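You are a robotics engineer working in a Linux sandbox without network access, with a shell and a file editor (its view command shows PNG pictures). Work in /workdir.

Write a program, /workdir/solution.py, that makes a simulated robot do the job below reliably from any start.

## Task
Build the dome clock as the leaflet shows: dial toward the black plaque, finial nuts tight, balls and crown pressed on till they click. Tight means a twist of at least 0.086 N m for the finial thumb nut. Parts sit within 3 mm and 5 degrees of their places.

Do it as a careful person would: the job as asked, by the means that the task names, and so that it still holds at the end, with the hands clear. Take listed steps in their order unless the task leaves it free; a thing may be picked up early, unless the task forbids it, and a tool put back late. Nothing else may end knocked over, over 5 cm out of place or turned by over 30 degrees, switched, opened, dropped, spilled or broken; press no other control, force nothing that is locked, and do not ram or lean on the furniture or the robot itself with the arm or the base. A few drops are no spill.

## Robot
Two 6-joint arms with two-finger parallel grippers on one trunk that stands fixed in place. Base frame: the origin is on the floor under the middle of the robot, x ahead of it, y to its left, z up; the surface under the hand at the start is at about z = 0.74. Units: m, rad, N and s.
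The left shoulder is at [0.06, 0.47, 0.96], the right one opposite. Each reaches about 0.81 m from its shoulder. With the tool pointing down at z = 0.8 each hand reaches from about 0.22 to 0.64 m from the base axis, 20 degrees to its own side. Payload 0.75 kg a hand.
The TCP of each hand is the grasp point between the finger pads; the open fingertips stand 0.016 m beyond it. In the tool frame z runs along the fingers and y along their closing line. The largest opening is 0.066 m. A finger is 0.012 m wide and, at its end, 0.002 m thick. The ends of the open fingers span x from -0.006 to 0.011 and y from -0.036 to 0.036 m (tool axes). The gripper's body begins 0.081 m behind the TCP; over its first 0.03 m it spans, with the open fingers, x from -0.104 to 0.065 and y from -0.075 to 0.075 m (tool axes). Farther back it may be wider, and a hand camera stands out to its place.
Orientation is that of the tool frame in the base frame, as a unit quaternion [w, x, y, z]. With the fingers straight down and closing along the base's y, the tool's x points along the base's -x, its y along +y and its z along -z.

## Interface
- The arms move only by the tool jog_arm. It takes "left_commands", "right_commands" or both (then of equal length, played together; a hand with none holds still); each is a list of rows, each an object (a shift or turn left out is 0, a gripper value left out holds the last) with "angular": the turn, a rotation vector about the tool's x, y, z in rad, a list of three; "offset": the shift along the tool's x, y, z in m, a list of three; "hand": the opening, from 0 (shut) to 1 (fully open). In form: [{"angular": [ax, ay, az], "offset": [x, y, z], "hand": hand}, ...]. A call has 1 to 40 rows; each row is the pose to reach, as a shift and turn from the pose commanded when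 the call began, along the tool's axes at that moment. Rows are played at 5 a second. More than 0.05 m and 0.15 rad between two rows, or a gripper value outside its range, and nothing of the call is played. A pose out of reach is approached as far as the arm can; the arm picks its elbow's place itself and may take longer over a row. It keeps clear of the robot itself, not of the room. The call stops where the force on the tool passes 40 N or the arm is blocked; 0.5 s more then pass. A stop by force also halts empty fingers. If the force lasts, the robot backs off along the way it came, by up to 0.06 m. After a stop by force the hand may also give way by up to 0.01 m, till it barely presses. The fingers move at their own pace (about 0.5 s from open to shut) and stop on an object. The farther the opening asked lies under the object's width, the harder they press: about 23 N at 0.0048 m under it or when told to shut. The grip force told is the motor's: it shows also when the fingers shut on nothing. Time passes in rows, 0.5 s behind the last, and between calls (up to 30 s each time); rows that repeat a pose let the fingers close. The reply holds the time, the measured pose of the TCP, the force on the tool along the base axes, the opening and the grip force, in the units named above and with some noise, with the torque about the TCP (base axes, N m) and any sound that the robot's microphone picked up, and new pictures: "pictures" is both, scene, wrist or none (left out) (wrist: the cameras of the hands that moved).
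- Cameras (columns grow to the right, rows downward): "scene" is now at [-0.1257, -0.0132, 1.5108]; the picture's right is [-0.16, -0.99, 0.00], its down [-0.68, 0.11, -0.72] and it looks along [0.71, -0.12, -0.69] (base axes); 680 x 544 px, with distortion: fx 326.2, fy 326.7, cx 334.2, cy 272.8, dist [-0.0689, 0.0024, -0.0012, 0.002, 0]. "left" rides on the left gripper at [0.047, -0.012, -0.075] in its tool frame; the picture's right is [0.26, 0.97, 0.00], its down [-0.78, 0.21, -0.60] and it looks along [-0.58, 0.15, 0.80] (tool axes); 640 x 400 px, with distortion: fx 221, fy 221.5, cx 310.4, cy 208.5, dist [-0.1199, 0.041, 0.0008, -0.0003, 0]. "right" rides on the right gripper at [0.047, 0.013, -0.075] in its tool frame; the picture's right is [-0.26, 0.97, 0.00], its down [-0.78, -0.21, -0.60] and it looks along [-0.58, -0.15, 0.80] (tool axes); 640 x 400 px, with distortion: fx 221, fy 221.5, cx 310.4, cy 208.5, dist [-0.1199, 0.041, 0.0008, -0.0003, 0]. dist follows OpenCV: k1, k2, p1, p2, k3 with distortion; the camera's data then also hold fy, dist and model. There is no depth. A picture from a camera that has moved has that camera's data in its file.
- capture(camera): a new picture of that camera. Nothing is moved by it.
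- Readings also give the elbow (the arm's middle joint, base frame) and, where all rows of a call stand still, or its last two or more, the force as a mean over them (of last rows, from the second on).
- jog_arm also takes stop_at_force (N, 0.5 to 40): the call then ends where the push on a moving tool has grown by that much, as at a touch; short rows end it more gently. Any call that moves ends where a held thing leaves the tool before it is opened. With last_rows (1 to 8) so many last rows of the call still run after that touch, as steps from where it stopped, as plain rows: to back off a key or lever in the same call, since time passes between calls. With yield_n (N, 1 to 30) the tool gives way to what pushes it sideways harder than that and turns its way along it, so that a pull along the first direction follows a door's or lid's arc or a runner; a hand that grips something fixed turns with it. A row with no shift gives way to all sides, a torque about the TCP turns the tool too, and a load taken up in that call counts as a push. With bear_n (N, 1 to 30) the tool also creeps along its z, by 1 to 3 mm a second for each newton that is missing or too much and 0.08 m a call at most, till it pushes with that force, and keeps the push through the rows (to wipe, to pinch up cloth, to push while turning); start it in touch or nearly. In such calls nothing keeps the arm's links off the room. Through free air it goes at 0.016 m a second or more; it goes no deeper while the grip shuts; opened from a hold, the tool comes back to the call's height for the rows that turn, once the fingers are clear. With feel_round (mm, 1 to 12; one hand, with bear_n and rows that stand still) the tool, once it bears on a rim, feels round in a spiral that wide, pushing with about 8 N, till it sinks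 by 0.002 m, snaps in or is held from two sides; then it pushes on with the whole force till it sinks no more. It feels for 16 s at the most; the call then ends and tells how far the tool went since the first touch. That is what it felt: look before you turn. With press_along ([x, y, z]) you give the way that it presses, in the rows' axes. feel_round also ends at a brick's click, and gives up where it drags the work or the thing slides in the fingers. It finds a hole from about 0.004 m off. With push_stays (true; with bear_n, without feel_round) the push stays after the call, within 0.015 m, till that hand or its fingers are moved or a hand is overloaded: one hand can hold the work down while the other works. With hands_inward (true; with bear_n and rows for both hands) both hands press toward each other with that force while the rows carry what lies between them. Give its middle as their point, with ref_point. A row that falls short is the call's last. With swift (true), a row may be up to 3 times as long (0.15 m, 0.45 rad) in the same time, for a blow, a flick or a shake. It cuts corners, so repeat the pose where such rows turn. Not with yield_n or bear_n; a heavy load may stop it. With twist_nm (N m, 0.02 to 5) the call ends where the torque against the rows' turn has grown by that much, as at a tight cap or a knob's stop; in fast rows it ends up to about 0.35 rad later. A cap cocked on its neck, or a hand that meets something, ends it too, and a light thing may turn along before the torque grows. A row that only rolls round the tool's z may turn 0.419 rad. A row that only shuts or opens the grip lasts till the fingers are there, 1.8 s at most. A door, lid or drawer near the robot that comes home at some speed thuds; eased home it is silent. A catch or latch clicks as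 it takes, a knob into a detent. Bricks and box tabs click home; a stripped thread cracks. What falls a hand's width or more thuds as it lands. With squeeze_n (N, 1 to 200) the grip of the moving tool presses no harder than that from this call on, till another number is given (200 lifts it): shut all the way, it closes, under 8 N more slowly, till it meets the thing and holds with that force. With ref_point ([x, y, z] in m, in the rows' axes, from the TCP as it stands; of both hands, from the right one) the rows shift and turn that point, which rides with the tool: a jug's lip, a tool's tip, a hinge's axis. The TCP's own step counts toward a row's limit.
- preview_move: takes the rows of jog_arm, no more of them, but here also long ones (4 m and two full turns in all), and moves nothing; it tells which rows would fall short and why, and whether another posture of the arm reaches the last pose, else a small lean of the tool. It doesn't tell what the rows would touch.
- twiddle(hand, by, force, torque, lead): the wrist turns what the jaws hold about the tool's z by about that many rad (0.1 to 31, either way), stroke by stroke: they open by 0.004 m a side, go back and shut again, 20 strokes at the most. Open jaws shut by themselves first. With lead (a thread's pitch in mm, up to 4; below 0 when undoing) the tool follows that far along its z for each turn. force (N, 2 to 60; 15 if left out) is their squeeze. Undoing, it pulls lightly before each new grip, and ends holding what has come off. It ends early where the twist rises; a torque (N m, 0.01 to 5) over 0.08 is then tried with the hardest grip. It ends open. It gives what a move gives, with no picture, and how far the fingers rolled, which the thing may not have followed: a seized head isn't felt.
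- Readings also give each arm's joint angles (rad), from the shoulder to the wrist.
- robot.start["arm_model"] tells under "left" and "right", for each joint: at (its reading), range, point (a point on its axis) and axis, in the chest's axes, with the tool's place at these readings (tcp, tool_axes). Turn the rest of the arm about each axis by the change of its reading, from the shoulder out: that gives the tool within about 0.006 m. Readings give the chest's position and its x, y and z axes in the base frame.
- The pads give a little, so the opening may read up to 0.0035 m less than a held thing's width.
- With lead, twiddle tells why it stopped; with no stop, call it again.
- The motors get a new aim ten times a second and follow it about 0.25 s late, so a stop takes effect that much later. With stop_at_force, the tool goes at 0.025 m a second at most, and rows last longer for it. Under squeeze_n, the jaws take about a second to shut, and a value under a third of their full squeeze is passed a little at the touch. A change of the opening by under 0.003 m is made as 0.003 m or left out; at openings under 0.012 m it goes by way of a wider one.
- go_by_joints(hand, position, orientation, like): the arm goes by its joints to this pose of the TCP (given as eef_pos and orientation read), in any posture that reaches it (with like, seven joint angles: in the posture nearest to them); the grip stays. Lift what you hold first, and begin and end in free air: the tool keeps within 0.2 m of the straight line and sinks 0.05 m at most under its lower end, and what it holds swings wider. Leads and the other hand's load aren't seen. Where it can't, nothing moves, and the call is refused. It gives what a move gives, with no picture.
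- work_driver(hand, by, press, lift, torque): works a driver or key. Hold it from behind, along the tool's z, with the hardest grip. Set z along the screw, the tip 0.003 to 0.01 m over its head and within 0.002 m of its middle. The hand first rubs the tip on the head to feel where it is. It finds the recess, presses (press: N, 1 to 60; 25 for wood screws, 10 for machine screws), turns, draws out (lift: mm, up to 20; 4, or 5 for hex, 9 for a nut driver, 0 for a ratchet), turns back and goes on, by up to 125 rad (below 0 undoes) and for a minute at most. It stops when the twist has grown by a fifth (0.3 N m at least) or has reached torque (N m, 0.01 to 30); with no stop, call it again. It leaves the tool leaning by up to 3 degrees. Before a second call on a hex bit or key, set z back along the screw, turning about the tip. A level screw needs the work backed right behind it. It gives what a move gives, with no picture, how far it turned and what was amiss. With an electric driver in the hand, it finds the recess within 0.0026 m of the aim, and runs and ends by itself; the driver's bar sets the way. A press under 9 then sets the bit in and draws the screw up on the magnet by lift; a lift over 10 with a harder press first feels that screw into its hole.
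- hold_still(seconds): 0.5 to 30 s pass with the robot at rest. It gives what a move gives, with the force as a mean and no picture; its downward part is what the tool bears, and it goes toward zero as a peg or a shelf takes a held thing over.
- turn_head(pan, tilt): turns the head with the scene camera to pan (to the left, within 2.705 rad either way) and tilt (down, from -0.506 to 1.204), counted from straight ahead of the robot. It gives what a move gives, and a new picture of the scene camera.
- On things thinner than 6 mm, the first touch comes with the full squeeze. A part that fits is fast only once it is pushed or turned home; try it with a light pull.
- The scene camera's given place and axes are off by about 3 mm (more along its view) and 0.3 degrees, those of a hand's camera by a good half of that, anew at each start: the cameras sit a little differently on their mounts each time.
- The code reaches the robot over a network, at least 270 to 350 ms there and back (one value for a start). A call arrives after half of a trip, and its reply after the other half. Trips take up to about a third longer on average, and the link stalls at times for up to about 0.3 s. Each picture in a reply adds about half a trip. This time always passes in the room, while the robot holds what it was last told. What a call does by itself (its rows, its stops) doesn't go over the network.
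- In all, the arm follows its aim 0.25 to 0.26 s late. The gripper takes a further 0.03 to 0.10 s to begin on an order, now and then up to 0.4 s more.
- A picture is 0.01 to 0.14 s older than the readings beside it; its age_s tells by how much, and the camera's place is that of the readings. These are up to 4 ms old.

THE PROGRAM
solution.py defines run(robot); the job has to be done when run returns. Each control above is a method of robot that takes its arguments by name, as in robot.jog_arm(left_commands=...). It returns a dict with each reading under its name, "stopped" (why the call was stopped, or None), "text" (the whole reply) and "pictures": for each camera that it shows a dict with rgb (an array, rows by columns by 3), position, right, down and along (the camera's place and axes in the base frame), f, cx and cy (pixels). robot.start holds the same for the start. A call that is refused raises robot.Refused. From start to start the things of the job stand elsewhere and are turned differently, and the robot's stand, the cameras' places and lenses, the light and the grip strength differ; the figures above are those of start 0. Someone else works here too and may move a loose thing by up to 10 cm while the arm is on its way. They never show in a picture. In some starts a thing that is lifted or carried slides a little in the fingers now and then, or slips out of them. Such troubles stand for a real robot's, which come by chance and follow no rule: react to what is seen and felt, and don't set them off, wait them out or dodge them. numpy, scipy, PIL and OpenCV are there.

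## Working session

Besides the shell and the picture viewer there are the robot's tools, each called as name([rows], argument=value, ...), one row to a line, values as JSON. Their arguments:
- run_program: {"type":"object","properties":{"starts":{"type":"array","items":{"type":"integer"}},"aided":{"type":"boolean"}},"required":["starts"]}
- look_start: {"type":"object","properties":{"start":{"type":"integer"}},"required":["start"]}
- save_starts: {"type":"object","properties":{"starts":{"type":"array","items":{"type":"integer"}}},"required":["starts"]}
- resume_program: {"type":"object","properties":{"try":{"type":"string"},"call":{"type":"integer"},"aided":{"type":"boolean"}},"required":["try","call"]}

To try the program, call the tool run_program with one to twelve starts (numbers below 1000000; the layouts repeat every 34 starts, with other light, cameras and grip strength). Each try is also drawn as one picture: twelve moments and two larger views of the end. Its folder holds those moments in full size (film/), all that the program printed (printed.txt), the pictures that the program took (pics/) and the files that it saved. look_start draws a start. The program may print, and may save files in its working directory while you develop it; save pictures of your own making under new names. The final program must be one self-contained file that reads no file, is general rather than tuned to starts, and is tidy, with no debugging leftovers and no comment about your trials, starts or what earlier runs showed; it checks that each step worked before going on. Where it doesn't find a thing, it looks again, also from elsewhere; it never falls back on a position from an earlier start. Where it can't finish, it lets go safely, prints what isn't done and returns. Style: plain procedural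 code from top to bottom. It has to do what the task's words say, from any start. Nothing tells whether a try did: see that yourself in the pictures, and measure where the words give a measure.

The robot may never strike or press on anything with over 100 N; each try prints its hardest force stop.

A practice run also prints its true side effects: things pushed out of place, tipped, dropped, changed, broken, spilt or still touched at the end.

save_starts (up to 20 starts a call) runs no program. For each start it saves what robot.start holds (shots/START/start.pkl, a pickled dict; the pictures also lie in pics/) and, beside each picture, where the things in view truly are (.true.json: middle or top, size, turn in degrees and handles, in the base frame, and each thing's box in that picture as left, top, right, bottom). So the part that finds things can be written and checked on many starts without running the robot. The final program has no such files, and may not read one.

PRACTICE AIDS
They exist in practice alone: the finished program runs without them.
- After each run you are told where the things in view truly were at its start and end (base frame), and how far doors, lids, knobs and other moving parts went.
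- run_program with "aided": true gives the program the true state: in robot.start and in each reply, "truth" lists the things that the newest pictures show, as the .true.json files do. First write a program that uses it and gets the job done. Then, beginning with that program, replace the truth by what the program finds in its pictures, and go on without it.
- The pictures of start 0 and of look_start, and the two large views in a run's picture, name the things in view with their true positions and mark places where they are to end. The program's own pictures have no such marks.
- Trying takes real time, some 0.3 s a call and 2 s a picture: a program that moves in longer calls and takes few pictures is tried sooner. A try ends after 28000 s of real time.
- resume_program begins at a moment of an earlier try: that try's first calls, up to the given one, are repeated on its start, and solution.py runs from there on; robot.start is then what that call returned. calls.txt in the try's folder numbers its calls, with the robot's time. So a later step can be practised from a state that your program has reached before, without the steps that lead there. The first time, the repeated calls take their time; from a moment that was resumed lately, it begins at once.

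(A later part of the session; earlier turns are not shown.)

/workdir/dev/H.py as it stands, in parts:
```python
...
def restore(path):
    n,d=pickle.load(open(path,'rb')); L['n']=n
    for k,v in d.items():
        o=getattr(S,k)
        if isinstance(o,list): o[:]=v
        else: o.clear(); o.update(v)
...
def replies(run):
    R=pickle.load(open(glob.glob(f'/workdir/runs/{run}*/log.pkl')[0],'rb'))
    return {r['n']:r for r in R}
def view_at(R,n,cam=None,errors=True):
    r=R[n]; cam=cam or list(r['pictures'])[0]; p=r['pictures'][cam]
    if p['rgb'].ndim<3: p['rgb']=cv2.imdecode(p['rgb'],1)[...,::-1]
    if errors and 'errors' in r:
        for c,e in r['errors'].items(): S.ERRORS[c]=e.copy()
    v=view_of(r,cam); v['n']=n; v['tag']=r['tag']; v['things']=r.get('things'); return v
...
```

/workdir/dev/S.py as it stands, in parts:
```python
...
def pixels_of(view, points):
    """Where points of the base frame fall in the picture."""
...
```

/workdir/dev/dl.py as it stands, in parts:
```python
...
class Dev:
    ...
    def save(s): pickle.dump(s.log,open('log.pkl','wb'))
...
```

run_program(starts=[279,280,281,282,284,285,286,287,288,289,290,291], aided=true)

```text
start 279: the program ran to its end; ended at 1877 s after 1060 calls; force stops 0; side effects: none; picture: runs/037_start279/film.png
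truly, at the start (base frame, m): clock base middle [0.513, -0.002, 0.796], turned -175.0 degrees; pendulum middle [0.365, 0.142, 0.772], turned -180.0 degrees; clock pillar middle [0.5, 0.485, 0.783], turned -90.0 degrees; clock pillar middle [0.5, 0.429, 0.783], turned -90.0 degrees; clock platform middle [0.558, 0.45, 0.766], turned -90.0 degrees; clock movement middle [0.376, -0.062, 0.776], turned -128.0 degrees; glass dome middle [0.48, -0.242, 0.851], turned -15.0 degrees; pendulum ball middle [0.487, 0.286, 0.757], turned 178.0 degrees; pendulum ball middle [0.312, 0.229, 0.749], turned 60.0 degrees; pendulum ball middle [0.254, 0.403, 0.749], turned 140.0 degrees; pendulum ball middle [0.258, 0.354, 0.749], turned 4.0 degrees; finial thumb nut middle [0.44, 0.243, 0.748], turned 100.0 degrees; finial thumb nut middle [0.284, -0.077, 0.748], turned -22.0 degrees; clock crown middle [0.389, 0.055, 0.748], turned -30.0 degrees; crown block middle [0.31, -0.19, 0.749], turned -90.0 degrees; clock parts board middle [0.501, 0.4, 0.751], turned -90.0 degrees
truly, at the end (base frame, m): clock base middle [0.29, 0.032, 0.796], turned -165.0 degrees; pendulum middle [0.29, 0.031, 0.8], turned -165.0 degrees; clock pillar middle [0.337, 0.043, 0.803], turned -149.0 degrees; clock pillar middle [0.243, 0.019, 0.803], turned -149.0 degrees; clock platform middle [0.29, 0.031, 0.844], turned -166.0 degrees; clock movement middle [0.289, 0.032, 0.878], turned -166.0 degrees; glass dome middle [0.292, 0.032, 0.871], turned 14.0 degrees; pendulum ball middle [0.277, 0.009, 0.796], turned -30.0 degrees; pendulum ball middle [0.302, 0.053, 0.796], turned -26.0 degrees; pendulum ball middle [0.312, 0.019, 0.796], turned 170.0 degrees; pendulum ball middle [0.268, 0.043,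 0.796], turned -147.0 degrees; finial thumb nut middle [0.338, 0.044, 0.856], turned 23.0 degrees; finial thumb nut middle [0.243, 0.019, 0.856], turned -109.0 degrees; clock crown middle [0.29, 0.03, 0.922], turned 122.0 degrees
!! 103 At placing the base: the base is not where it was.
calls 1058 sim 1877 real 1562

start 280: the program ran to its end; ended at 2488 s after 1164 calls; force stops 0; side effects: none; picture: runs/037_start280/film.png
truly, at the start (base frame, m): clock base middle [0.497, 0.106, 0.796], turned -41.0 degrees; pendulum middle [0.556, 0.366, 0.772], turned -99.0 degrees; clock pillar middle [0.4, 0.5, 0.783], turned -90.0 degrees; clock pillar middle [0.4, 0.444, 0.783], turned -90.0 degrees; clock platform middle [0.458, 0.465, 0.766], turned -90.0 degrees; clock movement middle [0.287, 0.031, 0.776], turned 37.0 degrees; glass dome middle [0.465, -0.253, 0.851], turned -159.0 degrees; pendulum ball middle [0.43, 0.27, 0.749], turned 83.0 degrees; pendulum ball middle [0.531, 0.264, 0.749], turned -111.0 degrees; pendulum ball middle [0.297, 0.191, 0.749], turned -143.0 degrees; pendulum ball middle [0.266, 0.491, 0.749], turned 123.0 degrees; finial thumb nut middle [0.466, -0.092, 0.748], turned -163.0 degrees; finial thumb nut middle [0.225, -0.088, 0.748], turned -72.0 degrees; clock crown middle [0.328, -0.219, 0.748], turned -122.0 degrees; crown block middle [0.31, -0.14, 0.749], turned -90.0 degrees; clock parts board middle [0.4, 0.415, 0.751], turned -90.0 degrees
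truly, at the end (base frame, m): clock base middle [0.294, -0.019, 0.796], turned -41.0 degrees; pendulum middle [0.295, -0.018, 0.8], turned 140.0 degrees; clock pillar middle [0.332, -0.051, 0.803], turned -177.0 degrees; clock pillar middle [0.258, 0.013, 0.803], turned 169.0 degrees; clock platform middle [0.294, -0.018, 0.844], turned -40.0 degrees; clock movement middle [0.367, 0.217, 0.776], turned 60.0 degrees; glass dome middle [0.465, -0.253, 0.851], turned -159.0 degrees; pendulum ball middle [0.297, -0.043, 0.796], turned 74.0 degrees; pendulum ball middle [0.32, -0.016, 0.796], turned 92.0 degrees; pendulum ball middle [0.293, 0.007, 0.796], turned 9.0 degrees; pendulum ball middle [0.27, -0.02, 0.796], turned -98.0 degrees; finial thumb nut middle [0.258, 0.014, 0.856], turned -87.0 degrees; finial thumb nut middle [0.225, -0.088, 0.748], turned -72.0 degrees; clock crown middle [0.328, -0.219, 0.748], turned -122.0 degrees; clock parts board middle [0.399, 0.415, 0.751], turned -90.0 degrees; leaflet middle [0.733, 0.277, 0.873], turned -91.0 degrees
!! 139 At the pendulum: the pendulum slipped from the fingers.
!! 344 At the balls: the ball is not where it was.
!! 801 At the nuts: no hand can bring the nut to its place.
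!! 891 At the nuts: a nut is not to be found.
!! 981 At the nuts: a nut is not to be found.
!! 1071 At the nuts: a nut is not to be found.
!! 1163 At the nuts: a nut is not to be found.
FAILED at the nuts
calls 1163 sim 2487 real 2096

start 281: the program ran to its end; ended at 230 s after 102 calls; force stops 0; side effects: none; picture: runs/037_start281/film.png
truly, at the start (base frame, m): clock base middle [0.466, 0.134, 0.796], turned -179.0 degrees; pendulum middle [0.538, 0.451, 0.772], turned 167.0 degrees; clock pillar middle [0.376, 0.452, 0.783], turned -85.0 degrees; clock pillar middle [0.38, 0.396, 0.783], turned -85.0 degrees; clock platform middle [0.436, 0.422, 0.766], turned -85.0 degrees; clock movement middle [0.323, 0.165, 0.776], turned 159.0 degrees; glass dome middle [0.559, -0.256, 0.851], turned -41.0 degrees; pendulum ball middle [0.293, 0.585, 0.749], turned 88.0 degrees; pendulum ball middle [0.428, 0.262, 0.757], turned 30.0 degrees; pendulum ball middle [0.521, 0.283, 0.749], turned 105.0 degrees; pendulum ball middle [0.258, 0.426, 0.749], turned -52.0 degrees; finial thumb nut middle [0.37, -0.201, 0.748], turned -57.0 degrees; finial thumb nut middle [0.321, -0.066, 0.748], turned -166.0 degrees; clock crown middle [0.323, -0.305, 0.748], turned -165.0 degrees; crown block middle [0.31, -0.19, 0.749], turned -90.0 degrees; clock parts board middle [0.383, 0.368, 0.751], turned -85.0 degrees
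truly, at the end (base frame, m): clock base middle [0.466, 0.134, 0.796], turned -179.0 degrees; pendulum middle [0.538, 0.451, 0.772], turned 167.0 degrees; clock pillar middle [0.376, 0.452, 0.783], turned -85.0 degrees; clock pillar middle [0.38, 0.396, 0.783], turned -85.0 degrees; clock platform middle [0.436, 0.422, 0.766], turned -85.0 degrees; clock movement middle [0.323, 0.165, 0.776], turned 159.0 degrees; glass dome middle [0.559, -0.256, 0.851], turned -41.0 degrees; pendulum ball middle [0.293, 0.585, 0.749], turned 88.0 degrees; pendulum ball middle [0.428, 0.262, 0.757], turned 30.0 degrees; pendulum ball middle [0.521, 0.283, 0.749], turned 105.0 degrees; pendulum ball middle [0.258, 0.426, 0.749], turned -52.0 degrees; finial thumb nut middle [0.37, -0.201, 0.748], turned -57.0 degrees; finial thumb nut middle [0.321, -0.066, 0.748], turned -166.0 degrees; clock crown middle [0.323, -0.305, 0.748], turned -165.0 degrees; crown block middle [0.31, -0.19, 0.749], turned -90.0 degrees; clock parts board middle [0.383, 0.368, 0.751], turned -85.0 degrees
!! 62 At placing the base: the crown is not where it was.
!! 72 At placing the base: the crown is not where it was.
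!! 82 At placing the base: the crown is not where it was.
!! 92 At placing the base: the crown is not where it was.
!! 102 At placing the base: the crown is not where it was.
FAILED at placing the base
calls 102 sim 230 real 335

start 282: the program ran to its end; ended at 2378 s after 1330 calls; force stops 0; side effects: none; picture: runs/037_start282/film.png
truly, at the start (base frame, m): clock base middle [0.466, 0.121, 0.796], turned -174.0 degrees; pendulum middle [0.31, 0.044, 0.772], turned 148.0 degrees; clock pillar middle [0.468, 0.51, 0.783], turned -90.0 degrees; clock pillar middle [0.468, 0.454, 0.783], turned -90.0 degrees; clock platform middle [0.526, 0.475, 0.766], turned -90.0 degrees; clock movement middle [0.504, -0.103, 0.776], turned 87.0 degrees; glass dome middle [0.658, -0.142, 0.851], turned 164.0 degrees; pendulum ball middle [0.492, 0.273, 0.749], turned 164.0 degrees; pendulum ball middle [0.625, 0.221, 0.749], turned -9.0 degrees; pendulum ball middle [0.32, 0.368, 0.749], turned -58.0 degrees; pendulum ball middle [0.454, 0.604, 0.749], turned 139.0 degrees; finial thumb nut middle [0.306, 0.17, 0.748], turned -18.0 degrees; finial thumb nut middle [0.285, -0.164, 0.748], turned 103.0 degrees; clock crown middle [0.523, 0.003, 0.748], turned 0.0 degrees; crown block middle [0.36, -0.14, 0.749], turned -90.0 degrees; clock parts board middle [0.469, 0.425, 0.751], turned -90.0 degrees
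truly, at the end (base frame, m): clock base middle [0.326, 0.006, 0.796], turned -121.0 degrees; pendulum middle [0.327, 0.005, 0.8], turned 148.0 degrees; clock pillar middle [0.301, -0.036, 0.803], turned -167.0 degrees; clock pillar middle [0.352, 0.047, 0.803], turned -151.0 degrees; clock platform middle [0.326, 0.005, 0.844], turned 58.0 degrees; clock movement middle [0.325, 0.005, 0.878], turned -122.0 degrees; glass dome middle [0.658, -0.142, 0.851], turned 164.0 degrees; pendulum ball middle [0.302, 0.0, 0.796], turned 104.0 degrees; pendulum ball middle [0.321, 0.03, 0.796], turned -37.0 degrees; pendulum ball middle [0.351, 0.011, 0.796], turned -118.0 degrees; pendulum ball middle [0.332, -0.019, 0.796], turned 179.0 degrees; finial thumb nut middle [0.301, -0.036, 0.856], turned 36.0 degrees; finial thumb nut middle [0.352, 0.047, 0.856], turned -137.0 degrees; clock crown middle [0.326, 0.004, 0.922], turned -103.0 degrees; crown block middle [0.36, -0.14, 0.749], turned -90.0 degrees
!! 941 At the movement: the movement is not where it was.
!! 1099 At the crown: the crown doesn't click.
!! 1156 At the crown: the crown doesn't click.
!! 1213 At the crown: the crown doesn't click.
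!! 1270 At the crown: the crown doesn't click.
!! 1327 At the crown: the crown doesn't click.
FAILED at the crown
calls 1327 sim 2378 real 1926

start 284: the program ran to its end; ended at 1632 s after 922 calls; force stops 0; side effects: none; picture: runs/037_start284/film.png
truly, at the start (base frame, m): clock base middle [0.392, 0.031, 0.796], turned 172.0 degrees; pendulum middle [0.521, 0.209, 0.772], turned 101.0 degrees; clock pillar middle [0.387, 0.372, 0.783], turned -98.0 degrees; clock pillar middle [0.38, 0.317, 0.783], turned -98.0 degrees; clock platform middle [0.44, 0.33, 0.766], turned -98.0 degrees; clock movement middle [0.478, -0.171, 0.776], turned 145.0 degrees; glass dome middle [0.633, -0.269, 0.851], turned -78.0 degrees; pendulum ball middle [0.43, 0.474, 0.749], turned 40.0 degrees; pendulum ball middle [0.258, 0.04, 0.749], turned -6.0 degrees; pendulum ball middle [0.347, 0.463, 0.749], turned 121.0 degrees; pendulum ball middle [0.566, 0.276, 0.749], turned -46.0 degrees; finial thumb nut middle [0.536, -0.075, 0.748], turned 97.0 degrees; finial thumb nut middle [0.493, -0.102, 0.748], turned 136.0 degrees; clock crown middle [0.237, -0.023, 0.748], turned 57.0 degrees; clock parts board middle [0.376, 0.288, 0.751], turned -98.0 degrees; crown block middle [0.31, -0.24, 0.749], turned -90.0 degrees
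truly, at the end (base frame, m): clock base middle [0.37, -0.01, 0.796], turned 128.0 degrees; pendulum middle [0.37, -0.011, 0.8], turned 28.0 degrees; clock pillar middle [0.387, 0.372, 0.783], turned -98.0 degrees; clock pillar middle [0.38, 0.317, 0.783], turned -98.0 degrees; clock platform middle [0.44, 0.33, 0.766], turned -98.0 degrees; clock movement middle [0.478, -0.171, 0.776], turned 145.0 degrees; glass dome middle [0.633, -0.269, 0.851], turned -78.0 degrees; pendulum ball middle [0.43, 0.474, 0.749], turned 40.0 degrees; pendulum ball middle [0.296, -0.152, 0.75], turned -129.0 degrees; pendulum ball middle [0.347, 0.463, 0.749], turned 121.0 degrees; pendulum ball middle [0.566, 0.276, 0.749], turned -46.0 degrees; finial thumb nut middle [0.536, -0.075, 0.748], turned 97.0 degrees; finial thumb nut middle [0.493, -0.102, 0.748], turned 136.0 degrees; clock crown middle [0.237, -0.023, 0.748], turned 57.0 degrees; crown block middle [0.31, -0.24, 0.749], turned -90.0 degrees; clock parts board middle [0.376, 0.288, 0.751], turned -98.0 degrees
!! 237 At the balls: the ball slipped from the fingers.
!! 408 At the balls: the ball doesn't go on.
!! 572 At the balls: the ball doesn't go on.
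!! 748 At the balls: the ball doesn't go on.
!! 922 At the balls: the ball doesn't go on.
FAILED at the balls
calls 922 sim 1632 real 1544

start 285: the program ran to its end; ended at 2033 s after 1163 calls; force stops 0; side effects: none; picture: runs/037_start285/film.png
truly, at the start (base frame, m): clock base middle [0.538, 0.094, 0.796], turned 11.0 degrees; pendulum middle [0.317, 0.307, 0.772], turned -85.0 degrees; clock pillar middle [0.493, 0.433, 0.783], turned -96.0 degrees; clock pillar middle [0.487, 0.377, 0.783], turned -96.0 degrees; clock platform middle [0.547, 0.392, 0.766], turned -96.0 degrees; clock movement middle [0.415, -0.105, 0.776], turned 2.0 degrees; glass dome middle [0.525, -0.245, 0.851], turned -90.0 degrees; pendulum ball middle [0.617, 0.507, 0.749], turned 21.0 degrees; pendulum ball middle [0.326, 0.434, 0.749], turned -152.0 degrees; pendulum ball middle [0.395, 0.554, 0.749], turned -66.0 degrees; pendulum ball middle [0.381, -0.009, 0.749], turned 152.0 degrees; finial thumb nut middle [0.439, -0.346, 0.748], turned 112.0 degrees; finial thumb nut middle [0.319, -0.017, 0.748], turned 147.0 degrees; clock crown middle [0.621, -0.248, 0.748], turned -147.0 degrees; clock parts board middle [0.484, 0.348, 0.751], turned -96.0 degrees; crown block middle [0.36, -0.19, 0.749], turned -90.0 degrees
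truly, at the end (base frame, m): clock base middle [0.339, 0.012, 0.796], turned 68.0 degrees; pendulum middle [0.338, 0.012, 0.8], turned 157.0 degrees; clock pillar middle [0.32, -0.033, 0.803], turned -164.0 degrees; clock pillar middle [0.357, 0.057, 0.803], turned -146.0 degrees; clock platform middle [0.338, 0.012, 0.844], turned 68.0 degrees; clock movement middle [0.339, 0.011, 0.878], turned 68.0 degrees; glass dome middle [0.338, 0.012, 0.871], turned -68.0 degrees; pendulum ball middle [0.361, 0.022, 0.796], turned 57.0 degrees; pendulum ball middle [0.347, -0.011, 0.796], turned -23.0 degrees; pendulum ball middle [0.315, 0.003, 0.796], turned -119.0 degrees; pendulum ball middle [0.328, 0.035, 0.796], turned 134.0 degrees; finial thumb nut middle [0.356, 0.058, 0.856], turned -138.0 degrees; finial thumb nut middle [0.32, -0.033, 0.856], turned -100.0 degrees; clock crown middle [0.338, 0.012, 0.922], turned -91.0 degrees
calls 1159 sim 2033 real 1759

start 286: the program ran to its end; ended at 2130 s after 1222 calls; force stops 0; side effects: none; picture: runs/037_start286/film.png
truly, at the start (base frame, m): clock base middle [0.519, -0.002, 0.796], turned -98.0 degrees; pendulum middle [0.464, 0.189, 0.78], turned 106.0 degrees; clock pillar middle [0.501, 0.384, 0.783], turned -81.0 degrees; clock pillar middle [0.51, 0.329, 0.783], turned -81.0 degrees; clock platform middle [0.564, 0.359, 0.766], turned -81.0 degrees; clock movement middle [0.288, -0.213, 0.776], turned -113.0 degrees; glass dome middle [0.539, -0.272, 0.851], turned -100.0 degrees; pendulum ball middle [0.362, 0.233, 0.749], turned 134.0 degrees; pendulum ball middle [0.31, 0.068, 0.749], turned -167.0 degrees; pendulum ball middle [0.259, 0.286, 0.749], turned -96.0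 degrees; pendulum ball middle [0.313, 0.248, 0.749], turned 94.0 degrees; finial thumb nut middle [0.342, -0.118, 0.748], turned -149.0 degrees; finial thumb nut middle [0.364, -0.032, 0.748], turned -165.0 degrees; clock crown middle [0.291, -0.37, 0.748], turned -56.0 degrees; crown block middle [0.31, -0.29, 0.749], turned -90.0 degrees; clock parts board middle [0.514, 0.3, 0.751], turned -81.0 degrees
truly, at the end (base frame, m): clock base middle [0.299, 0.007, 0.796], turned -96.0 degrees; pendulum middle [0.3, 0.007, 0.8], turned 83.0 degrees; clock pillar middle [0.296, -0.042, 0.803], turned -133.0 degrees; clock pillar middle [0.305, 0.056, 0.803], turned -116.0 degrees; clock platform middle [0.3, 0.007, 0.844], turned -96.0 degrees; clock movement middle [0.297, 0.008, 0.878], turned -96.0 degrees; glass dome middle [0.301, 0.008, 0.871], turned -45.0 degrees; pendulum ball middle [0.285, 0.027, 0.796], turned -144.0 degrees; pendulum ball middle [0.316, -0.012, 0.796], turned -130.0 degrees; pendulum ball middle [0.281, -0.008, 0.796], turned -163.0 degrees; finial thumb nut middle [0.295, -0.042, 0.856], turned 71.0 degrees; finial thumb nut middle [0.305, 0.056, 0.856], turned -79.0 degrees; clock crown middle [0.299, 0.007, 0.922], turned -68.0 degrees; crown block middle [0.31, -0.29, 0.749], turned -90.0 degrees
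!! 646 At the platform: the platform doesn't show on the base as it should.
!! 1103 At the crown: the crown slipped from the fingers.
calls 1220 sim 2129 real 1791

start 287: the program ran to its end; ended at 2098 s after 1242 calls; force stops 0; side effects: none; picture: runs/037_start287/film.png
truly, at the start (base frame, m): clock base middle [0.499, -0.03, 0.796], turned -91.0 degrees; pendulum middle [0.298, 0.448, 0.772], turned -157.0 degrees; clock pillar middle [0.454, 0.421, 0.783], turned -74.0 degrees; clock pillar middle [0.47, 0.367, 0.783], turned -74.0 degrees; clock platform middle [0.52, 0.403, 0.766], turned -74.0 degrees; clock movement middle [0.373, 0.112, 0.776], turned 43.0 degrees; glass dome middle [0.429, -0.221, 0.851], turned 1.0 degrees; pendulum ball middle [0.419, 0.274, 0.757], turned -45.0 degrees; pendulum ball middle [0.307, 0.178, 0.749], turned 121.0 degrees; pendulum ball middle [0.285, 0.253, 0.749], turned 40.0 degrees; pendulum ball middle [0.464, 0.284, 0.757], turned -174.0 degrees; finial thumb nut middle [0.247, 0.11, 0.748], turned -52.0 degrees; finial thumb nut middle [0.518, 0.097, 0.748], turned -106.0 degrees; clock crown middle [0.442, -0.345, 0.748], turned -127.0 degrees; crown block middle [0.31, -0.24, 0.749], turned -90.0 degrees; clock parts board middle [0.478, 0.339, 0.751], turned -74.0 degrees
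truly, at the end (base frame, m): clock base middle [0.306, -0.034, 0.796], turned -117.0 degrees; pendulum middle [0.307, -0.034, 0.8], turned 64.0 degrees; clock pillar middle [0.285, -0.077, 0.803], turned -161.0 degrees; clock pillar middle [0.33, 0.01, 0.803], turned -147.0 degrees; clock platform middle [0.307, -0.035, 0.844], turned -118.0 degrees; clock movement middle [0.306, -0.035, 0.878], turned -118.0 degrees; glass dome middle [0.308, -0.033, 0.871], turned 33.0 degrees; pendulum ball middle [0.331, -0.026, 0.796], turned 36.0 degrees; pendulum ball middle [0.299, -0.011, 0.796], turned 97.0 degrees; pendulum ball middle [0.316, -0.058, 0.796], turned -104.0 degrees; pendulum ball middle [0.284, -0.042, 0.796], turned 149.0 degrees; finial thumb nut middle [0.33, 0.009, 0.856], turned 54.0 degrees; finial thumb nut middle [0.285, -0.078, 0.856], turned 12.0 degrees; clock crown middle [0.308, -0.035, 0.922], turned -51.0 degrees; crown block middle [0.31, -0.24, 0.749], turned -90.0 degrees
!! 48 At placing the base: the nut is not where it was.
!! 738 At the nuts: the fingers have lost the nut.
!! 785 At the nuts: the fingers have lost the nut.
calls 1239 sim 2098 real 1687

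start 288: the program ran to its end; ended at 1023 s after 475 calls; force stops 0; side effects: none; picture: runs/037_start288/film.png
truly, at the start (base frame, m): clock base middle [0.42, -0.036, 0.796], turned 87.0 degrees; pendulum middle [0.238, 0.31, 0.772], turned -97.0 degrees; clock pillar middle [0.381, 0.326, 0.783], turned -93.0 degrees; clock pillar middle [0.378, 0.27, 0.783], turned -93.0 degrees; clock platform middle [0.437, 0.288, 0.766], turned -93.0 degrees; clock movement middle [0.308, -0.22, 0.776], turned -9.0 degrees; glass dome middle [0.34, -0.443, 0.851], turned -131.0 degrees; pendulum ball middle [0.272, 0.051, 0.749], turned 167.0 degrees; pendulum ball middle [0.601, 0.301, 0.749], turned -2.0 degrees; pendulum ball middle [0.463, 0.072, 0.749], turned -171.0 degrees; pendulum ball middle [0.43, 0.438, 0.749], turned -33.0 degrees; finial thumb nut middle [0.222, 0.211, 0.748], turned 21.0 degrees; finial thumb nut middle [0.58, -0.147, 0.748], turned -84.0 degrees; clock crown middle [0.31, -0.089, 0.748], turned -91.0 degrees; crown block middle [0.31, -0.29, 0.749], turned -90.0 degrees; clock parts board middle [0.376, 0.241, 0.751], turned -93.0 degrees
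truly, at the end (base frame, m): clock base middle [0.321, -0.002, 0.796], turned 84.0 degrees; pendulum middle [0.238, 0.31, 0.772], turned -97.0 degrees; clock pillar middle [0.381, 0.326, 0.783], turned -93.0 degrees; clock pillar middle [0.378, 0.27, 0.783], turned -93.0 degrees; clock platform middle [0.437, 0.288, 0.766], turned -93.0 degrees; clock movement middle [0.308, -0.22, 0.776], turned -9.0 degrees; glass dome middle [0.34, -0.443, 0.851], turned -131.0 degrees; pendulum ball middle [0.461, -0.213, 0.749], turned 122.0 degrees; pendulum ball middle [0.601, 0.301, 0.749], turned -2.0 degrees; pendulum ball middle [0.463, 0.072, 0.749], turned -171.0 degrees; pendulum ball middle [0.43, 0.438, 0.749], turned -33.0 degrees; finial thumb nut middle [0.222, 0.211, 0.748], turned 21.0 degrees; finial thumb nut middle [0.58, -0.147, 0.748], turned -84.0 degrees; clock crown middle [0.46, -0.29, 0.748], turned 120.0 degrees; clock parts board middle [0.376, 0.241, 0.751], turned -93.0 degrees; crown block middle [0.31, -0.29, 0.749], turned -90.0 degrees
!! 161 At the pendulum: the pendulum is not where it was.
!! 246 At the pendulum: the pendulum is not to be found.
!! 322 At the pendulum: the pendulum is not to be found.
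!! 398 At the pendulum: the pendulum is not to be found.
!! 475 At the pendulum: the pendulum is not to be found.
FAILED at the pendulum
calls 475 sim 1023 real 1083

start 289: the program ran to its end; ended at 2168 s after 1191 calls; force stops 0; side effects: none; picture: runs/037_start289/film.png
truly, at the start (base frame, m): clock base middle [0.547, -0.011, 0.796], turned 24.0 degrees; pendulum middle [0.371, 0.262, 0.772], turned 6.0 degrees; clock pillar middle [0.5, 0.35, 0.783], turned -90.0 degrees; clock pillar middle [0.5, 0.294, 0.783], turned -90.0 degrees; clock platform middle [0.558, 0.315, 0.766], turned -90.0 degrees; clock movement middle [0.528, -0.219, 0.776], turned 178.0 degrees; glass dome middle [0.465, -0.437, 0.851], turned 100.0 degrees; pendulum ball middle [0.712, 0.3, 0.749], turned 157.0 degrees; pendulum ball middle [0.658, 0.344, 0.749], turned 156.0 degrees; pendulum ball middle [0.317, 0.161, 0.749], turned 55.0 degrees; pendulum ball middle [0.345, -0.062, 0.749], turned -138.0 degrees; finial thumb nut middle [0.444, -0.138, 0.748], turned 177.0 degrees; finial thumb nut middle [0.39, 0.018, 0.748], turned -124.0 degrees; clock crown middle [0.377, -0.153, 0.748], turned 161.0 degrees; crown block middle [0.41, -0.29, 0.749], turned -90.0 degrees; clock parts board middle [0.5, 0.265, 0.751], turned -90.0 degrees
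truly, at the end (base frame, m): clock base middle [0.388, 0.006, 0.796], turned 84.0 degrees; pendulum middle [0.386, 0.007, 0.8], turned -7.0 degrees; clock pillar middle [0.381, -0.042, 0.803], turned 159.0 degrees; clock pillar middle [0.392, 0.056, 0.803], turned -125.0 degrees; clock platform middle [0.386, 0.007, 0.844], turned -96.0 degrees; clock movement middle [0.389, 0.007, 0.878], turned 84.0 degrees; glass dome middle [0.387, 0.007, 0.871], turned 139.0 degrees; pendulum ball middle [0.406, 0.022, 0.796], turned -139.0 degrees; pendulum ball middle [0.366, -0.009, 0.796], turned 179.0 degrees; pendulum ball middle [0.371, 0.027, 0.796], turned -160.0 degrees; pendulum ball middle [0.401, -0.013, 0.796], turned 67.0 degrees; finial thumb nut middle [0.392, 0.055, 0.856], turned -142.0 degrees; finial thumb nut middle [0.381, -0.042, 0.856], turned -108.0 degrees; clock crown middle [0.387, 0.007, 0.922], turned -113.0 degrees; crown block middle [0.41, -0.29, 0.749], turned -90.0 degrees
!! 306 At the balls: the ball is not where it was.
!! 420 At the balls: the ball slipped from the fingers.
calls 1188 sim 2168 real 1818

start 290: the program ran to its end; ended at 1412 s after 786 calls; force stops 0; side effects: clock ball1 is still touched; picture: runs/037_start290/film.png
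truly, at the start (base frame, m): clock base middle [0.465, -0.077, 0.796], turned -162.0 degrees; pendulum middle [0.557, 0.23, 0.772], turned -126.0 degrees; clock pillar middle [0.403, 0.36, 0.783], turned -90.0 degrees; clock pillar middle [0.404, 0.304, 0.783], turned -90.0 degrees; clock platform middle [0.461, 0.326, 0.766], turned -90.0 degrees; clock movement middle [0.313, -0.365, 0.776], turned 149.0 degrees; glass dome middle [0.501, -0.303, 0.851], turned 124.0 degrees; pendulum ball middle [0.425, 0.447, 0.749], turned 54.0 degrees; pendulum ball middle [0.445, 0.058, 0.749], turned 163.0 degrees; pendulum ball middle [0.332, 0.103, 0.749], turned 83.0 degrees; pendulum ball middle [0.259, 0.11, 0.749], turned -46.0 degrees; finial thumb nut middle [0.302, 0.055, 0.748], turned 100.0 degrees; finial thumb nut middle [0.384, 0.079, 0.748], turned -169.0 degrees; clock crown middle [0.21, 0.013, 0.748], turned 134.0 degrees; clock parts board middle [0.404, 0.275, 0.751], turned -90.0 degrees; crown block middle [0.31, -0.29, 0.749], turned -90.0 degrees
truly, at the end (base frame, m): clock base middle [0.299, -0.003, 0.796], turned -115.0 degrees; pendulum middle [0.3, -0.004, 0.8], turned 93.0 degrees; clock pillar middle [0.403, 0.36, 0.783], turned -90.0 degrees; clock pillar middle [0.404, 0.304, 0.783], turned -90.0 degrees; clock platform middle [0.461, 0.326, 0.766], turned -90.0 degrees; clock movement middle [0.313, -0.365, 0.776], turned 149.0 degrees; glass dome middle [0.501, -0.303, 0.851], turned 124.0 degrees; pendulum ball middle [0.425, 0.447, 0.749], turned 54.0 degrees; pendulum ball middle [0.281, 0.011, 0.867], turned 144.0 degrees; pendulum ball middle [0.283, -0.023, 0.796], turned -42.0 degrees; pendulum ball middle [0.317, 0.014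, 0.796], turned 5.0 degrees; finial thumb nut middle [0.326, -0.193, 0.748], turned 174.0 degrees; finial thumb nut middle [0.384, 0.079, 0.748], turned -169.0 degrees; clock crown middle [0.208, 0.012, 0.748], turned -134.0 degrees; clock parts board middle [0.404, 0.275, 0.751], turned -90.0 degrees; crown block middle [0.31, -0.29, 0.749], turned -90.0 degrees
!! 161 At the balls: the ball is not where it was.
!! 320 At the balls: the ball slipped from the fingers.
!! 501 At the balls: the ball doesn't go on.
!! 646 At the balls: the ball doesn't go on.
!! 786 At the balls: the ball doesn't go on.
FAILED at the balls
calls 786 sim 1412 real 1318

start 291: the program ran to its end; ended at 2095 s after 1140 calls; force stops 0; side effects: none; picture: runs/037_start291/film.png
truly, at the start (base frame, m): clock base middle [0.414, 0.081, 0.796], turned 6.0 degrees; pendulum middle [0.255, 0.14, 0.772], turned 179.0 degrees; clock pillar middle [0.4, 0.4, 0.783], turned -90.0 degrees; clock pillar middle [0.4, 0.344, 0.783], turned -90.0 degrees; clock platform middle [0.458, 0.365, 0.766], turned -90.0 degrees; clock movement middle [0.383, -0.049, 0.776], turned -176.0 degrees; glass dome middle [0.516, -0.284, 0.851], turned -66.0 degrees; pendulum ball middle [0.591, 0.262, 0.749], turned -54.0 degrees; pendulum ball middle [0.4, 0.55, 0.749], turned 174.0 degrees; pendulum ball middle [0.268, 0.257, 0.749], turned 163.0 degrees; pendulum ball middle [0.349, -0.11, 0.749], turned -10.0 degrees; finial thumb nut middle [0.272, -0.047, 0.748], turned -42.0 degrees; finial thumb nut middle [0.234, -0.103, 0.748], turned 61.0 degrees; clock crown middle [0.511, -0.114, 0.748], turned -175.0 degrees; clock parts board middle [0.4, 0.315, 0.751], turned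 -90.0 degrees; crown block middle [0.31, -0.24, 0.749], turned -90.0 degrees
truly, at the end (base frame, m): clock base middle [0.298, 0.025, 0.796], turned 32.0 degrees; pendulum middle [0.298, 0.026, 0.8], turned -148.0 degrees; clock pillar middle [0.256, 0.001, 0.803], turned -134.0 degrees; clock pillar middle [0.338, 0.052, 0.803], turned -102.0 degrees; clock platform middle [0.298, 0.027, 0.844], turned 31.0 degrees; clock movement middle [0.299, 0.024, 0.878], turned 30.0 degrees; glass dome middle [0.299, 0.026, 0.871], turned -20.0 degrees; pendulum ball middle [0.322, 0.02, 0.796], turned 159.0 degrees; pendulum ball middle [0.273, 0.031, 0.796], turned 128.0 degrees; pendulum ball middle [0.303, 0.05, 0.796], turned -135.0 degrees; pendulum ball middle [0.292, 0.001, 0.796], turned 108.0 degrees; finial thumb nut middle [0.255, 0.0, 0.856], turned -94.0 degrees; finial thumb nut middle [0.339, 0.051, 0.856], turned -142.0 degrees; clock crown middle [0.298, 0.026, 0.922], turned -160.0 degrees; crown block middle [0.31, -0.24, 0.749], turned -90.0 degrees; clock parts board middle [0.4, 0.315, 0.751], turned -90.0 degrees
calls 1138 sim 2095 real 1735
```

```bash
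cd /workdir; cat dev/lg.py dev/v.py dev/tr.py dev/data.py; grep -v "^ *[0-9]* *[0-9.]*/" runs/037_start281/log.txt | cut -c1-330 | sed -n 1,200p | grep -v "^< notice" | head -50
```

```text
"""lg.py run [from] [to] [T] [s]: compact log (s: steps only)"""
import sys,re,glob
a=int(sys.argv[2]) if len(sys.argv)>2 else 0; b=int(sys.argv[3]) if len(sys.argv)>3 else 99999; n=0; out=[]; steps='s' in sys.argv[4:]
for l in open(glob.glob(f'/workdir/runs/{sys.argv[1]}*/log.txt')[0]):
    m=re.match(r' *(\d+) +[\d./]+ (\w+) ',l)
    if m: n=int(m.group(1))
    if not a<=n<=b: continue
    if steps and (m and not re.search(r"\['|stop",l) or l.startswith(('< notice','< lower','< align','< measure_held True','> bring','> preview','> leave'))): continue
    l=re.sub(r", 'press_along': \[[^]]*\]","",l.rstrip()); l=re.sub(r' T\[[^]]*\]','',l) if 'T' not in sys.argv[4:] else l; l=l.replace("{'pictures': 'wrist'}",'pic').replace('jog_ar','j'); l=re.sub(r' +',' ',l)
    l=re.sub(r' [\d.]+/\d+ ',' ',l); l=re.sub(r' g[\d.]+','',l) if 'g' not in sys.argv[4:] else l
    if l.startswith('<') and out and not steps: out[-1]+=' '+l
    else: out.append((f'{n} ' if steps and not m else '')+l)
print('\n'.join(x[:(700 if 'CHECKP' in x and 'c' in sys.argv[4:] else 30 if 'CHECKP' in x else 300)] for x in out))
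"""v.py run n1,n2,... [half mm] [thing|tcp] [size]: rectified crops with the believed outlines"""
import sys; sys.path.insert(0,'/workdir/dev')
from H import *
R=replies(sys.argv[1]); ns=[int(x) for x in sys.argv[2].split(',')]; half=float(sys.argv[3])/1000 if len(sys.argv)>3 else 0; what=sys.argv[4] if len(sys.argv)>4 else 'tcp'; size=int(sys.argv[5]) if len(sys.argv)>5 else 400
ims=[]; ns=[next(m for m in sorted(R) if m>=n and R[m].get('pictures')) for n in ns]
for n in ns:
    v=view_at(R,n); items=[(b,p) for k,w,p in v['things'].values() for b,st in KINDS[k]['features'] if carry(inverse(v['pose'])@p,b['middle'])[2]>0.02]
    if not half:
        ims.append(overlay(v,items,box=(0,0)+v['rgb'].shape[1::-1],zoom=1)); continue
    c=carry(v['tool'],[.003,0,float(what[3:] or 12)/1000]) if what.startswith('tcp') else carry(v['things'][what][2],KINDS[v['things'][what][0]]['solid']['middle'])
    up=None if abs(unit(c-v['pose'][:3,3])[2])<.8 else -v['tool'][:3,0]
    ims.append(show(v,c,half,items,size,up=up,gain=1.3,step=6))
sheet(ims,min(len(ims),(1280//ims[0].size[0])),'/workdir/tmp/v.png',ns)
"""tr.py run kind [from] [to]: the true poses of a kind whenever they change"""
import sys; sys.path.insert(0,'/workdir/dev')
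from H import *
R=replies(sys.argv[1]); a=int(sys.argv[3]) if len(sys.argv)>3 else 0; b=int(sys.argv[4]) if len(sys.argv)>4 else 99999; seen=[]
for n in sorted(R):
    for t in R[n].get('truth') or []:
        if NAMES.get(t['name'])==sys.argv[2] and R[n].get('pictures'):
            key=(tuple(t['centre']),t['tilt'],t['yaw'])
            if key not in seen:
                seen.append(key)
                if a<=n<=b: print(n,t['centre'],'tilt',t['tilt'],'yaw',t['yaw'])
"""iterate logged views with the believed world rebuilt"""
from H import *
def rebuild(v,spread=0.001):
    THINGS.clear(); STAYS.clear(); LOST.clear()
    for name,(k,w,p) in v['things'].items():
        t=put(name,p,doubt_of(spread,0.015 if KINDS[k]['turns'] or not upright(p) else 0.002))
        if w in HANDS: t.update(where=w,in_hand=inverse(v['tool'])@p if v['camera']==w else np.eye(4)); 
        elif w!='loose': t['where']='built'; t['was']=w
    for name,t in list(THINGS.items()):
        if t['where'] in HANDS and t['where']!=v['camera']: del THINGS[name]
        elif t['where']=='built': t.update(host='base',mount=inverse(THINGS['base']['stay']['pose'])@t['stay']['pose'])
    THINGS['base']['where']='loose' if 'base' in THINGS else None
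def views(run,first=0,last=10**9,step=1):
    R=replies(run); k=0
    for n in sorted(R):
        r=R[n]
        if first<=n<=last and r.get('pictures') and r.get('things') and 'base' in r['things']:
            k+=1
            if k%step: continue
            v=view_at(R,n); v['truth']=r.get('truth'); S.NOW['reply']=r
            yield v
            r['pictures']=None
## finding the parts
< find_rods base:l [467.8 132.7 740.2]y1.9t0.1
> search [9]
< find pillar 1:l [375.4 452.1 748. ]y0.0t0.0; pillar 2:l [380.4 396.1 747.8]y-0.0t0.0
< find platform:l [437.8 422.3 759.5]y93.8t0.0
< find movement:l [323.8 161.7 740.1]y160.2t0.0
< find pendulum:l [539.5 452.1 740. ]y82.8t0.0
< find dome:l [ 561.4 -258.1  740. ]y-0.0t0.0
< find ball 1:l [523.  283.2 739.9]y-0.0t0.0; ball 2:l [259.3 425.4 740. ]y0.0t0.0; ball 3:l [429.2 261.8 747.9]y-0.0t0.0; ball 4:l [293.7 584.9 740. ]y0.0t0.0; nut 1:l [ 364.2 -190.   747.9]y125.1t90.0; nut 2:l [336.6 -63.5 748. ]y-117.1t90.0; crown:l [ 343.1 -296.7  748.4]y34.8t90.0
< find pillar 1:l [376.7 451.8 748. ]y0.0t0.0; pillar 2:l [381.5 396.1 747.8]y0.0t0.0
< find platform:l [437.6 421.7 759.4]y94.1t0.0
< find movement:l [324.5 162.  740.2]y161.6t0.0
< find pendulum:l [539.2 450.6 739.9]y78.9t0.0
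< find dome:l [ 560.9 -257.2  740. ]y0.0t0.0
< find ball 1:l [523.  283.1 740. ]y-0.0t0.0; ball 2:l [294.1 584.4 740.1]y0.0t0.0; ball 3:l [259.4 425.5 740.2]y-0.0t0.0; ball 4:l [429.3 262.  747.9]y0.0t0.0; nut 1:l [ 363.9 -190.2  747.9]y54.2t90.0; nut 2:l [ 319.2 -310.   748. ]y-27.8t90.0; crown:l [309.1 -66.8 748.3]y172.1t90.0
> check_front movement
< front_evidence 1.33
< check_front movement:l [324.2 162.3 739.9]y161.2t0.0
CHECKPOINT 0 58 | base:l [467.9 132.8 740.7]y1.9t0.0; board:l [384.  367.4 740. ]y-85.1t0.0; block:l [ 311.7 -191.5  740.2]y90.1t0.0; pillar 1:l [376.6 451.9 747.9]y-0.0t0.1; pillar 2:l [381.5 396.1 747.6]y-0.0t0.1; platform:l [437.5 421.9 759.6]y94.4t0.0; movement:l [324.2 162.3 739.9]y161.2t0.0; pendulum:l [539.1 450.7 739.7]y
## placing the base
> take crown <r c0.1 lean15 lean15>
< refit False [309.1 -66.8 748.3]y179.0t90.0
!! 62 At placing the base: the crown is not where it was.
> stand_back
> take_stock
> search [1]
< find crown:l [309.2 -65.8 748.4]y177.9t90.0
< find crown:l [309.7 -65.8 748.4]y177.7t90.0
```

```bash
cd /workdir; python dev/lg.py 037_start288 0 250 s | cut -c1-260 | grep -v "^[0-9]* < find ball 1\|front_ev" | head -70; python dev/v.py 037_start281 61,62 30 crown 400
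```

```text
0 ## finding the parts
22 < find_rods base:l [428.6 -32.5 740.5]y87.4t0.0
22 > search [9]
22 < find pillar 1:l [386. 274.4 748. ]y0.0t0.0; pillar 2:l [388.5 330.4 748. ]y-0.0t0.0
22 < find platform:l [445.4 293.1 759.5]y87.2t0.0
22 < find movement:l [ 317. -215.6 740. ]y-9.2t0.0
22 < find
22 < find dome:l [ 347.9 -442.3 740. ]y0.0t0.0
25 < find pillar 1:l [389.2 330.2 748. ]y0.0t0.0; pillar 2:l [386.6 274.1 748. ]y0.0t0.0
28 < find movement:l [ 317.1 -215.6 739.9]y-9.1t0.0
46 > check_front movement
49 < check_front movement:l [ 317.3 -214.9 740.1]y-9.0t0.0
55 < find pendulum:l [ 681.7 -128.6 740. ]y22.2t0.0
57 < find pendulum:l [ 676.6 -124.4 740. ]y22.5t0.0
57 CHECKPOINT 0 57 | base:l [4
57 ## placing the base
57 > take ball 1 <r c0.2 lean15 lean15>
72 > set_down ball 1 <r c0.2 lean15 lean15>
87 > take crown <r c0.0 lean0 lean0>
89 < refit True [ 319.4 -103.1 748.4]y95.1t90.0
92 < refit True [ 319.3 -103.2 748.4]y80.2t90.0
100 > set_down crown <r c0.0 lean0 lean0>
113 < refit True [ 454.6 -296.5 748.4]y28.8t90.0
113 > drag <r c0.3 lean15>
133 > settle_base 0.6981
145 < find_rods base:l [328.6 0.1 740.4]y84.4t0.1
145 > check_front base
152 < check_front base:l [328.7 0. 740.4]y84.4t0.1
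152 CHECKPOINT 1 152 | base:l 
152 ## the pendulum
152 > seat_part pendulum base [4] 0.0115 0.1000
156 > take pendulum <r c2.5 lean50 lean50>
160 < refit False [ 676.6 -124.4 740. ]y22.5t0.0
161 !! 161 At the pendulum: the pendulum is not where it was.
161 > stand_back
169 > take_stock
171 > search [1]
171 < find
182 < find
206 < find
225 < find
246 < find
246 > seat_part pendulum base [4] 0.0115 0.1000
246 !! 246 At the pendulum: the pendulum is not to be found.
246 > stand_back
247 > take_stock
249 > search [1]
249 < findTraceback (most recent call last):
  File "/workdir/dev/v.py", line 10, in <module>
    c=carry(v['tool'],[.003,0,float(what[3:] or 12)/1000]) if what.startswith('tcp') else carry(v['things'][what][2],KINDS[v['things'][what][0]]['solid']['middle'])
                                                                                                ~~~~~~~~~~~^^^^^^
KeyError: 'crown'
```

```bash
cd /workdir; cat > tmp/room.py <<'E'
import sys; sys.path.insert(0,'/workdir/dev')
from data import *
run=sys.argv[1]
restore(glob.glob(f'/workdir/runs/{run}*/ck_0.pkl')[0])
R=replies(run); n=next(n for n in sorted(R) if n and R[n].get('pictures')); v=view_at(R,n)
im=np.clip(v['rgb'],0,255).astype(np.uint8).copy()
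for p,i in zip(ROOM['table'],ROOM['inside']):
    x,y=pixels_of(v,np.r_[p,TABLE]); 
    if 0<=x<680 and 0<=y<544: im[int(y),int(x)]=(255,0,0) if i<=0.025 else (0,0,255)
from PIL import Image
Image.fromarray(im).resize((1020,816)).save('tmp/v.png')
print(ROOM['table'].min(0),ROOM['table'].max(0))
E
python tmp/room.py 037_start288
```

```text
[ 0.23 -0.69] [0.84 0.71]
```

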